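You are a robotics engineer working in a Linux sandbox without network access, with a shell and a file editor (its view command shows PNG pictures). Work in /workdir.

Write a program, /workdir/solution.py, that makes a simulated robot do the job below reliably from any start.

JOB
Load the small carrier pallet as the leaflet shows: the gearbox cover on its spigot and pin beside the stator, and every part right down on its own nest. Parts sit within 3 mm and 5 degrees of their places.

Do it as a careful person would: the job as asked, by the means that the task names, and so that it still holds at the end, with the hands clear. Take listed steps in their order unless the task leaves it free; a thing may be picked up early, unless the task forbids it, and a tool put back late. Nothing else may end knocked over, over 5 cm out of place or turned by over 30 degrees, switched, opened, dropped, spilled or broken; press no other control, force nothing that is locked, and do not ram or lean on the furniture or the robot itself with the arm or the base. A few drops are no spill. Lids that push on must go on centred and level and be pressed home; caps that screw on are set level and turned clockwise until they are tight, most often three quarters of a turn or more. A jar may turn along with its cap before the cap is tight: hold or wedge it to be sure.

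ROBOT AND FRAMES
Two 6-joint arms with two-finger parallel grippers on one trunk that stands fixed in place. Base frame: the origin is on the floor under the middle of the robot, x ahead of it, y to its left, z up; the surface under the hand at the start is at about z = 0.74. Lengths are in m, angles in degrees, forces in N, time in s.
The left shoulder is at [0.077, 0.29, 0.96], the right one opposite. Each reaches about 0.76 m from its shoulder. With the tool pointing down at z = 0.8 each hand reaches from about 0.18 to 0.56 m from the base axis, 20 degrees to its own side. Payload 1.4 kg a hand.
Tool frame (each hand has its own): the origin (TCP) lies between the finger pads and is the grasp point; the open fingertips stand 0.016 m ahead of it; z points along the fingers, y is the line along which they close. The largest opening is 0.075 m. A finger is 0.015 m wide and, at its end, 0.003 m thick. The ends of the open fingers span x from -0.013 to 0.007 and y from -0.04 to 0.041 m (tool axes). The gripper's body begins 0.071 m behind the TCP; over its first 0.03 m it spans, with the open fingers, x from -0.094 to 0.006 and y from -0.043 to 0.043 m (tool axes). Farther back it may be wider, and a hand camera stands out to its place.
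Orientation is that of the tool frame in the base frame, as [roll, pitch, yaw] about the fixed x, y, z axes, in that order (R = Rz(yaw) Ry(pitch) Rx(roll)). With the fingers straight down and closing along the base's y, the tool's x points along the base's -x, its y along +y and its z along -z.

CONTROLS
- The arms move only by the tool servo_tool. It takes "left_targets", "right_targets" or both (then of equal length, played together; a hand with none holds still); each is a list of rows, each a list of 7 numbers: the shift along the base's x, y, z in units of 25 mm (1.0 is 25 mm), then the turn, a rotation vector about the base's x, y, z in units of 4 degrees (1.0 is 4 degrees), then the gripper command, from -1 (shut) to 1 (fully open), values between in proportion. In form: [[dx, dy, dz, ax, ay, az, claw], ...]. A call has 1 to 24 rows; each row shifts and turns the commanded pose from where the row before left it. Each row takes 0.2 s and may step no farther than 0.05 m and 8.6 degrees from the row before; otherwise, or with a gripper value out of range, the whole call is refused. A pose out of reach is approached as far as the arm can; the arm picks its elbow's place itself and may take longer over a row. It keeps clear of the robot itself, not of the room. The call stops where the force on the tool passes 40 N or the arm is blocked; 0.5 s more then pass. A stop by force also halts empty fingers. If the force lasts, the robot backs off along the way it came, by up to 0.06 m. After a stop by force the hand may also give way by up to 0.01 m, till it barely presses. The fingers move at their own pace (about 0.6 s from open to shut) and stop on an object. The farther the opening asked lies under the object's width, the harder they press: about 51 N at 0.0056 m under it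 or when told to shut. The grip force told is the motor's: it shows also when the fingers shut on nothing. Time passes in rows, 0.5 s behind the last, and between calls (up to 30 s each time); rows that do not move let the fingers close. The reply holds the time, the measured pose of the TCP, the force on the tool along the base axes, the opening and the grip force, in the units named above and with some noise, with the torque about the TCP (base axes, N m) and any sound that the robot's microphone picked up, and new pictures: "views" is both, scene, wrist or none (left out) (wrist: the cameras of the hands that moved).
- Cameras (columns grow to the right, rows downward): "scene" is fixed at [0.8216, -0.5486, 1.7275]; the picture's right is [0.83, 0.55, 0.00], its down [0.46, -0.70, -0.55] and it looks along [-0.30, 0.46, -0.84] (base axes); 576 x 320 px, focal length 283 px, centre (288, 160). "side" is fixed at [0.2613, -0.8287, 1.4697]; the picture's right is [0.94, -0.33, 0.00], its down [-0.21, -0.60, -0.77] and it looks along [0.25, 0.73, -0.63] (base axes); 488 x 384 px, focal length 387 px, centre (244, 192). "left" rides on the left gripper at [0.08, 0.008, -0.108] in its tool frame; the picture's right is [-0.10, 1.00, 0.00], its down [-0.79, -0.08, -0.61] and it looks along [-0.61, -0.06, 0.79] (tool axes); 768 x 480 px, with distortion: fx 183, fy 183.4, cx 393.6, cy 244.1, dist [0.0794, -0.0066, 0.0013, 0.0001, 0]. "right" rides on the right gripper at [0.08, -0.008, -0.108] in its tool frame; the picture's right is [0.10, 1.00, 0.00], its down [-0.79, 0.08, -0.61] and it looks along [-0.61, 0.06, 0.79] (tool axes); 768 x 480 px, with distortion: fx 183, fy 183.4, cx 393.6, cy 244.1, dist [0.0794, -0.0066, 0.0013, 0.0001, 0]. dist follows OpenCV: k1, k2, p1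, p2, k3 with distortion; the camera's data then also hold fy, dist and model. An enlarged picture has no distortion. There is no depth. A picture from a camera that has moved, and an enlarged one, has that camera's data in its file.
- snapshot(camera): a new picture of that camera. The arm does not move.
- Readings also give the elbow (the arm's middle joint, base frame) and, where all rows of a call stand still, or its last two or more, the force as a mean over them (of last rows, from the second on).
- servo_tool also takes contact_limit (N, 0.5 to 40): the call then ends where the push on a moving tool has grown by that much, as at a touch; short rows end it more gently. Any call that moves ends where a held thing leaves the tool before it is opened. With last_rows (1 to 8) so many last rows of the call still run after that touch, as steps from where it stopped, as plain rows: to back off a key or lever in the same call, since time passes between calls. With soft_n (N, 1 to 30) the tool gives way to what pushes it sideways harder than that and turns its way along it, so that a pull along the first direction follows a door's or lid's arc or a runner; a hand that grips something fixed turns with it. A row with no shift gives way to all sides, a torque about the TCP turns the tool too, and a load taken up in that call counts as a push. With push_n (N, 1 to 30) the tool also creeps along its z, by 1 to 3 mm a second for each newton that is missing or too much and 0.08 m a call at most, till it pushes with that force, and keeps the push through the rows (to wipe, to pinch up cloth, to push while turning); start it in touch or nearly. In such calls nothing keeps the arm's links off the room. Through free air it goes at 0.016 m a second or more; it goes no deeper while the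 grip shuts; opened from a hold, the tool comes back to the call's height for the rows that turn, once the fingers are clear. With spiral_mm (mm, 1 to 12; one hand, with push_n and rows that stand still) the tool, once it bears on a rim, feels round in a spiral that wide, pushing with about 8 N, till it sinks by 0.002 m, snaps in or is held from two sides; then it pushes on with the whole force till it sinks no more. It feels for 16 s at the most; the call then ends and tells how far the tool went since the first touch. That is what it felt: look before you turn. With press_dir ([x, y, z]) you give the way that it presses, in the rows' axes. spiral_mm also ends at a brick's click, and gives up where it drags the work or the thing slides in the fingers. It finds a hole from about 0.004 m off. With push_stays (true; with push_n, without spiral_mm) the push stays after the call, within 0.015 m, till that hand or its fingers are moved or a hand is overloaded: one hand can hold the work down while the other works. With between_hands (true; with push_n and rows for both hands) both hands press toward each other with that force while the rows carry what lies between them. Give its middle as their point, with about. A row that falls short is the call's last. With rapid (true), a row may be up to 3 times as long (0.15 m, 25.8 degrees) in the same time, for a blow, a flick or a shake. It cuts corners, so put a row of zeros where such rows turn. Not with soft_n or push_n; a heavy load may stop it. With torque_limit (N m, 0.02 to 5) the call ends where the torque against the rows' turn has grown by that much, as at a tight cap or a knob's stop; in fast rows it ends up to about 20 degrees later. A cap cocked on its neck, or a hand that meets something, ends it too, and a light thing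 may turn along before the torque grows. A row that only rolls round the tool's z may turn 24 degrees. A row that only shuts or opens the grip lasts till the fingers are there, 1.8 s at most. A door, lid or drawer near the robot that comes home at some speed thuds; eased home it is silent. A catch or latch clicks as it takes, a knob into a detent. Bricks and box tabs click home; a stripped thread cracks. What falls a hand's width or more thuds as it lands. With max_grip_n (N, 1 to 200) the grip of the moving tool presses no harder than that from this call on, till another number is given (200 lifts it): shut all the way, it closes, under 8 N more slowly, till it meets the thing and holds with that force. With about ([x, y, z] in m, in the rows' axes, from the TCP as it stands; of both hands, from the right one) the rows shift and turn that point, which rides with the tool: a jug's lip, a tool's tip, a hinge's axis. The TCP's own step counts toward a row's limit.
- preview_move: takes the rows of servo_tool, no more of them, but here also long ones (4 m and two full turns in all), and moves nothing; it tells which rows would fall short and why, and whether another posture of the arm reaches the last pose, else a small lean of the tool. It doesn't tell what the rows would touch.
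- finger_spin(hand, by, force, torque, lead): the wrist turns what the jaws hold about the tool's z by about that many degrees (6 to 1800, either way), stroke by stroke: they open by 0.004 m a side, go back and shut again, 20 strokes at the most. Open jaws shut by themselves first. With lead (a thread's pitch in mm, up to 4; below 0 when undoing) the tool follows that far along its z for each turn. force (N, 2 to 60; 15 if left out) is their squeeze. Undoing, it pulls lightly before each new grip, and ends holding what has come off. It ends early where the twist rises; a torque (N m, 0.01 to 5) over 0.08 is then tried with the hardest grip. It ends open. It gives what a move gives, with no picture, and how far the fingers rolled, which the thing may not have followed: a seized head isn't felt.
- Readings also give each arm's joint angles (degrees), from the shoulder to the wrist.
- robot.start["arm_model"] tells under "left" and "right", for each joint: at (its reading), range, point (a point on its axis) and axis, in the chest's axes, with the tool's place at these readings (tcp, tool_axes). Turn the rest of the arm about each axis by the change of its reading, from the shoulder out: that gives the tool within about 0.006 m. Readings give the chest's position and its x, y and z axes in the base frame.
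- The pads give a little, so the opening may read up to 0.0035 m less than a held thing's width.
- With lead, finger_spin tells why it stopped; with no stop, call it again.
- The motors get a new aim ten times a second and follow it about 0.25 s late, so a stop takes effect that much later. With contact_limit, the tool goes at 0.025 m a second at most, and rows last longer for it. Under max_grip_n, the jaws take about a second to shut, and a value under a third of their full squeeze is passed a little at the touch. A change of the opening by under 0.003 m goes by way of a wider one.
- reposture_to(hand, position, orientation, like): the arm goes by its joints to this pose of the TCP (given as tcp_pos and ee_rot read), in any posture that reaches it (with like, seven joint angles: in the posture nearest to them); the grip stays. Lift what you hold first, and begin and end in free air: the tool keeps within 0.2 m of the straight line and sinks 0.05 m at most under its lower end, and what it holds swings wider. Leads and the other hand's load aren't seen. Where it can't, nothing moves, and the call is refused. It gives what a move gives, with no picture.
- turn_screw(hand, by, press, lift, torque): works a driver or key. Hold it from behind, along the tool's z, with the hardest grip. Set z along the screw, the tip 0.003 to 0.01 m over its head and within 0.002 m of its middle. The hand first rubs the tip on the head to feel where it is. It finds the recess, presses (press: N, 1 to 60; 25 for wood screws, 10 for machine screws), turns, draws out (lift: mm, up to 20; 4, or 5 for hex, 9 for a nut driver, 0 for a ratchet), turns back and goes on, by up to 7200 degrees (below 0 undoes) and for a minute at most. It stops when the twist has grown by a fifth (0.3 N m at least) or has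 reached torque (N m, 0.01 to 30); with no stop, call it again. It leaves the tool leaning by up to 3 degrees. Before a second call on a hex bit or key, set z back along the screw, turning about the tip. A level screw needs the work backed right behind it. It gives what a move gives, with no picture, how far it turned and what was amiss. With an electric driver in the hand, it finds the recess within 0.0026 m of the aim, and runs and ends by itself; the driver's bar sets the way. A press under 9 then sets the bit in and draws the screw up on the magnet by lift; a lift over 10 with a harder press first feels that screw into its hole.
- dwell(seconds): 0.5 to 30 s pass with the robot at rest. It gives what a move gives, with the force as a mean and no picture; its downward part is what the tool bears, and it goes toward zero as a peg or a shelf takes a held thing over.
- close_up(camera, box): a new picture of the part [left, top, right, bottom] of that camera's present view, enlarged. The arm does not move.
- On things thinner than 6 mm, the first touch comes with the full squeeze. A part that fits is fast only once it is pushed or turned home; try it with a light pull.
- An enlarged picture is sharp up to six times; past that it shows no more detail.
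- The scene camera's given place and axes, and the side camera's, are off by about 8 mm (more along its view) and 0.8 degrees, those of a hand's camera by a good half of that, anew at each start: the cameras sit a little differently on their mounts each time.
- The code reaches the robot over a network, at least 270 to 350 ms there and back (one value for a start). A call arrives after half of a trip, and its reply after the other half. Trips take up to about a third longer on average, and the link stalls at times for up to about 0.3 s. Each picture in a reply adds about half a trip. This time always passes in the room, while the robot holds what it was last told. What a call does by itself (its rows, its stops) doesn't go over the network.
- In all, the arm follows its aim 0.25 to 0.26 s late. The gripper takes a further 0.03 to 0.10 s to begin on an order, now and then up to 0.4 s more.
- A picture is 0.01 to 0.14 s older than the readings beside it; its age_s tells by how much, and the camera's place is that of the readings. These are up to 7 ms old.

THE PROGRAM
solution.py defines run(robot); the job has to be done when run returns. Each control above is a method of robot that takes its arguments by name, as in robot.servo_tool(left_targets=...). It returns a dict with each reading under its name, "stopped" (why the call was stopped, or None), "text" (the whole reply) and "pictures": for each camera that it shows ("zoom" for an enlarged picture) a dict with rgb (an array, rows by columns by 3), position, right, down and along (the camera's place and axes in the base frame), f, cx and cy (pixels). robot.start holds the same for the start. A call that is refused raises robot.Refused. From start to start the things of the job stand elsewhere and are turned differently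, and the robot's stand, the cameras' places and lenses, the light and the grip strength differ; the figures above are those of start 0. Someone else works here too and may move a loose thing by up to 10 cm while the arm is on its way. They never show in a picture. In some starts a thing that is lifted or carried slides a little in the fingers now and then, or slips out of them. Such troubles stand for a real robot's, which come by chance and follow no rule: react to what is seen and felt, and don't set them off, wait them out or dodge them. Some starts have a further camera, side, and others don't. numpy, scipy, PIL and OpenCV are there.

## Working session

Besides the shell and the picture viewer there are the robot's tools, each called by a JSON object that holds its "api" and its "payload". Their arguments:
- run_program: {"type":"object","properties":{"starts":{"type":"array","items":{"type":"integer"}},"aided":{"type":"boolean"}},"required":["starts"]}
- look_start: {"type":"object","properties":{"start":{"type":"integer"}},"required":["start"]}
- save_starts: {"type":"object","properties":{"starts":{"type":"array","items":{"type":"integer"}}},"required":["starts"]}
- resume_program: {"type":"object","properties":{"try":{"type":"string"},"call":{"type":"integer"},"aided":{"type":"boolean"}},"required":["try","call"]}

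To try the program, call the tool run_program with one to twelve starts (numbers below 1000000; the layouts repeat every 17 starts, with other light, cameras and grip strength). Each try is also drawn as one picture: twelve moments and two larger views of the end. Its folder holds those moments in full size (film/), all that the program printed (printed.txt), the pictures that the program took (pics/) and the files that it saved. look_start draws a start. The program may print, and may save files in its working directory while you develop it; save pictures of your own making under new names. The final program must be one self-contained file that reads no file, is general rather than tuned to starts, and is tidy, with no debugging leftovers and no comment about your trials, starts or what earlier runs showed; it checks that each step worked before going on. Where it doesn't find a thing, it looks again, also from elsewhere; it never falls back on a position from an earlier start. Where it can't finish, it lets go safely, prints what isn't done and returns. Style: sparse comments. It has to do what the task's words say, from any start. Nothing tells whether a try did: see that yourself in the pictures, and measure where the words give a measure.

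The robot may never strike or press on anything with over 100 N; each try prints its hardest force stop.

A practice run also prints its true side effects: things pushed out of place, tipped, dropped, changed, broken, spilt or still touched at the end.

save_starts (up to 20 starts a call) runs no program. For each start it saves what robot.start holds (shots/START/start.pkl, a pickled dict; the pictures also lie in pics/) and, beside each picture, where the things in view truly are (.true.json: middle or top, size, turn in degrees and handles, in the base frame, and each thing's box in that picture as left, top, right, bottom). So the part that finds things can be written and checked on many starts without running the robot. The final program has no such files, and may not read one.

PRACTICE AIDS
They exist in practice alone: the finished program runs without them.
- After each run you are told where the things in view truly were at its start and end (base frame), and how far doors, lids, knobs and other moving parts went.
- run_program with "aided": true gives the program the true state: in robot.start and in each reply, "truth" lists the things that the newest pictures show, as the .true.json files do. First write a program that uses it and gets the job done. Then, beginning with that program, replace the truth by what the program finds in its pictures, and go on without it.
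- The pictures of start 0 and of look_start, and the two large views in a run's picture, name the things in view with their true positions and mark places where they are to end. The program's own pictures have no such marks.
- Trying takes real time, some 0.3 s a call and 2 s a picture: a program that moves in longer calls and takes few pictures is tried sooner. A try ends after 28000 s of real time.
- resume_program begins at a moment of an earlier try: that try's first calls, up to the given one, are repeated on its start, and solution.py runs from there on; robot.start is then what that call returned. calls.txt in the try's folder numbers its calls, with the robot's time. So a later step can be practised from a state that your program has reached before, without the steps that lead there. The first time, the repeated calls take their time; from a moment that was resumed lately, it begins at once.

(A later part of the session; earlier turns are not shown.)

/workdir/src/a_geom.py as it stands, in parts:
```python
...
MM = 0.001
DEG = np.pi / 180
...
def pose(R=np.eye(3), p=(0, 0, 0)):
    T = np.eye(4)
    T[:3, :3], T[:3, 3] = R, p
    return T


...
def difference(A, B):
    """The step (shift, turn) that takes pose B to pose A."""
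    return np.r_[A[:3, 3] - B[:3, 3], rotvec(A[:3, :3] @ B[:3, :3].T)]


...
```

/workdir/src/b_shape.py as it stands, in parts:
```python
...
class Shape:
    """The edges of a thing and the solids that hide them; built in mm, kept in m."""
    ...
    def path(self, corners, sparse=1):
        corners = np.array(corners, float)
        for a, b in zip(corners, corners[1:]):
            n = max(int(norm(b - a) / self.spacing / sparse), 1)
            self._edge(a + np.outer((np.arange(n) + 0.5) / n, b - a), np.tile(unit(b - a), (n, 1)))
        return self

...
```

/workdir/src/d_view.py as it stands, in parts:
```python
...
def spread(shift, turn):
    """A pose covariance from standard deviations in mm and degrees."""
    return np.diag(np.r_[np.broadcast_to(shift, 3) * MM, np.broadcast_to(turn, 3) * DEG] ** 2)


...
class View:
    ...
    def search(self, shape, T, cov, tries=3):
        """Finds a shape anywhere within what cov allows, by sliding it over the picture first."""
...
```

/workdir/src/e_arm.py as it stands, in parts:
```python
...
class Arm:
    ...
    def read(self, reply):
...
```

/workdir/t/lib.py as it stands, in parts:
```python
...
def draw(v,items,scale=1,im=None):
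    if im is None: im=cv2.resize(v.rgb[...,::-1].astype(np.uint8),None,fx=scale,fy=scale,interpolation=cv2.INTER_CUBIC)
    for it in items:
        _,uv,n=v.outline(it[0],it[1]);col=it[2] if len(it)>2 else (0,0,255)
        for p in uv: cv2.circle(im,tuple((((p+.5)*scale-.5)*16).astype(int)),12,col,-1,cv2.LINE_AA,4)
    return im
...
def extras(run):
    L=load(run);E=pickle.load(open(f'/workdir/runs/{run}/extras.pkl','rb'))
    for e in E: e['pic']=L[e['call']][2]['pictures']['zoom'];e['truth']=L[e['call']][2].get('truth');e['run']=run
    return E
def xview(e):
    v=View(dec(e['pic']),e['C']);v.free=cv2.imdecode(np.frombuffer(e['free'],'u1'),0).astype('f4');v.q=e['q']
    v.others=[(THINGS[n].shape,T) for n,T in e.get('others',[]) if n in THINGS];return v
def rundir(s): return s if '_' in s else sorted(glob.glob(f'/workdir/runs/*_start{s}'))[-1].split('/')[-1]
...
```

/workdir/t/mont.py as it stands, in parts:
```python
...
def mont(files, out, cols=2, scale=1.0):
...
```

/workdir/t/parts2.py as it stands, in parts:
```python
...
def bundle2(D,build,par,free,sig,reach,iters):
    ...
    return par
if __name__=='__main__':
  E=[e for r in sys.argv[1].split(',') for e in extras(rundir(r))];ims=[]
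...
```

View /workdir/t/a.png

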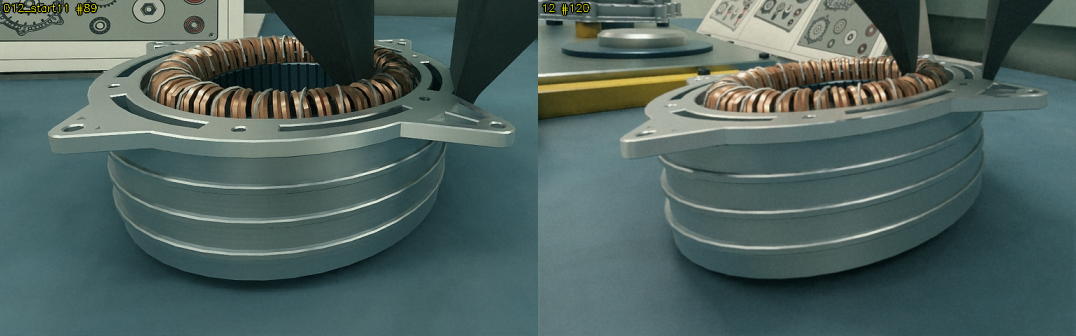

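```bash
cd /workdir && cat > t/leaf.py <<'E'
exec(open('/workdir/t/parts2.py').read().split("if __name__")[0])
def leaf(p): return Shape(5).path([(p['d'],p['w'],p['h']),(0,p['w'],p['z']),(0,-p['w'],p['z']),(p['d'],-p['w'],p['h']),(p['d'],p['w'],p['h'])])
D=[];ims=[]
for r in ('12','14'):
    E=extras(rundir(r));P=[e for e in E if e['tag']=='pallet'][-1]['prior']
    for e in E:
        if e['tag']=='leaflet':
            v=xview(e);T0=P@pose(p=[.187,0,0]);cov=spread((8,40,.5),(.2,.2,3));best=None
            for d in(120,140,160,180,193):
                par=dict(d=d,w=210,h=265,z=2);f=v.search(leaf(par),T0,cov)
                if best is None or f.match>best[0].match: best=(f,par)
            f,par=best;print(par['d'],round(f.match,2),f.count,difference(f.T,T0)/np.repeat([MM,DEG],3))
            D.append(dict(v=v,T=f.T,T0=T0,cov=cov))
for sg,re,n in((3,8,6),(1.2,4,4)): par=bundle2(D,leaf,par,['d','w','h'],sg,re,n)
print(par,[(round(d['m'],2),(difference(d['T'],d['T0'])/np.repeat([MM,DEG],3)).round(0)) for d in D])
mont([draw(d['v'],[(leaf(par),d['T'])])[::-1,::-1] for d in D[:2]],'/workdir/t/a.png',2,.7)
E
python3 t/leaf.py
```

```text
160 0.91 267 [  8.648 -30.474  -1.112   0.093  -0.126   3.544]
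140 0.88 232 [  6.657 -17.705   0.685  -0.058   0.286   3.312]
160 0.91 243 [ 8.508 12.129 -0.431 -0.    -0.234  2.087]
140 0.9 226 [ 6.071 22.215  0.567  0.021  0.302  2.151]
{'d': np.float64(154.5482235765366), 'w': np.float64(211.48754914319426), 'h': np.float64(265.0463764180452), 'z': 2} [(np.float64(0.9), array([  9., -31.,  -1.,   0.,   0.,   4.])), (np.float64(0.92), array([  6., -18.,   1.,   0.,   0.,   3.])), (np.float64(0.87), array([ 9., 11., -0.,  0., -0.,  3.])), (np.float64(0.93), array([ 6., 22.,  1.,  0.,  0.,  2.]))]
```

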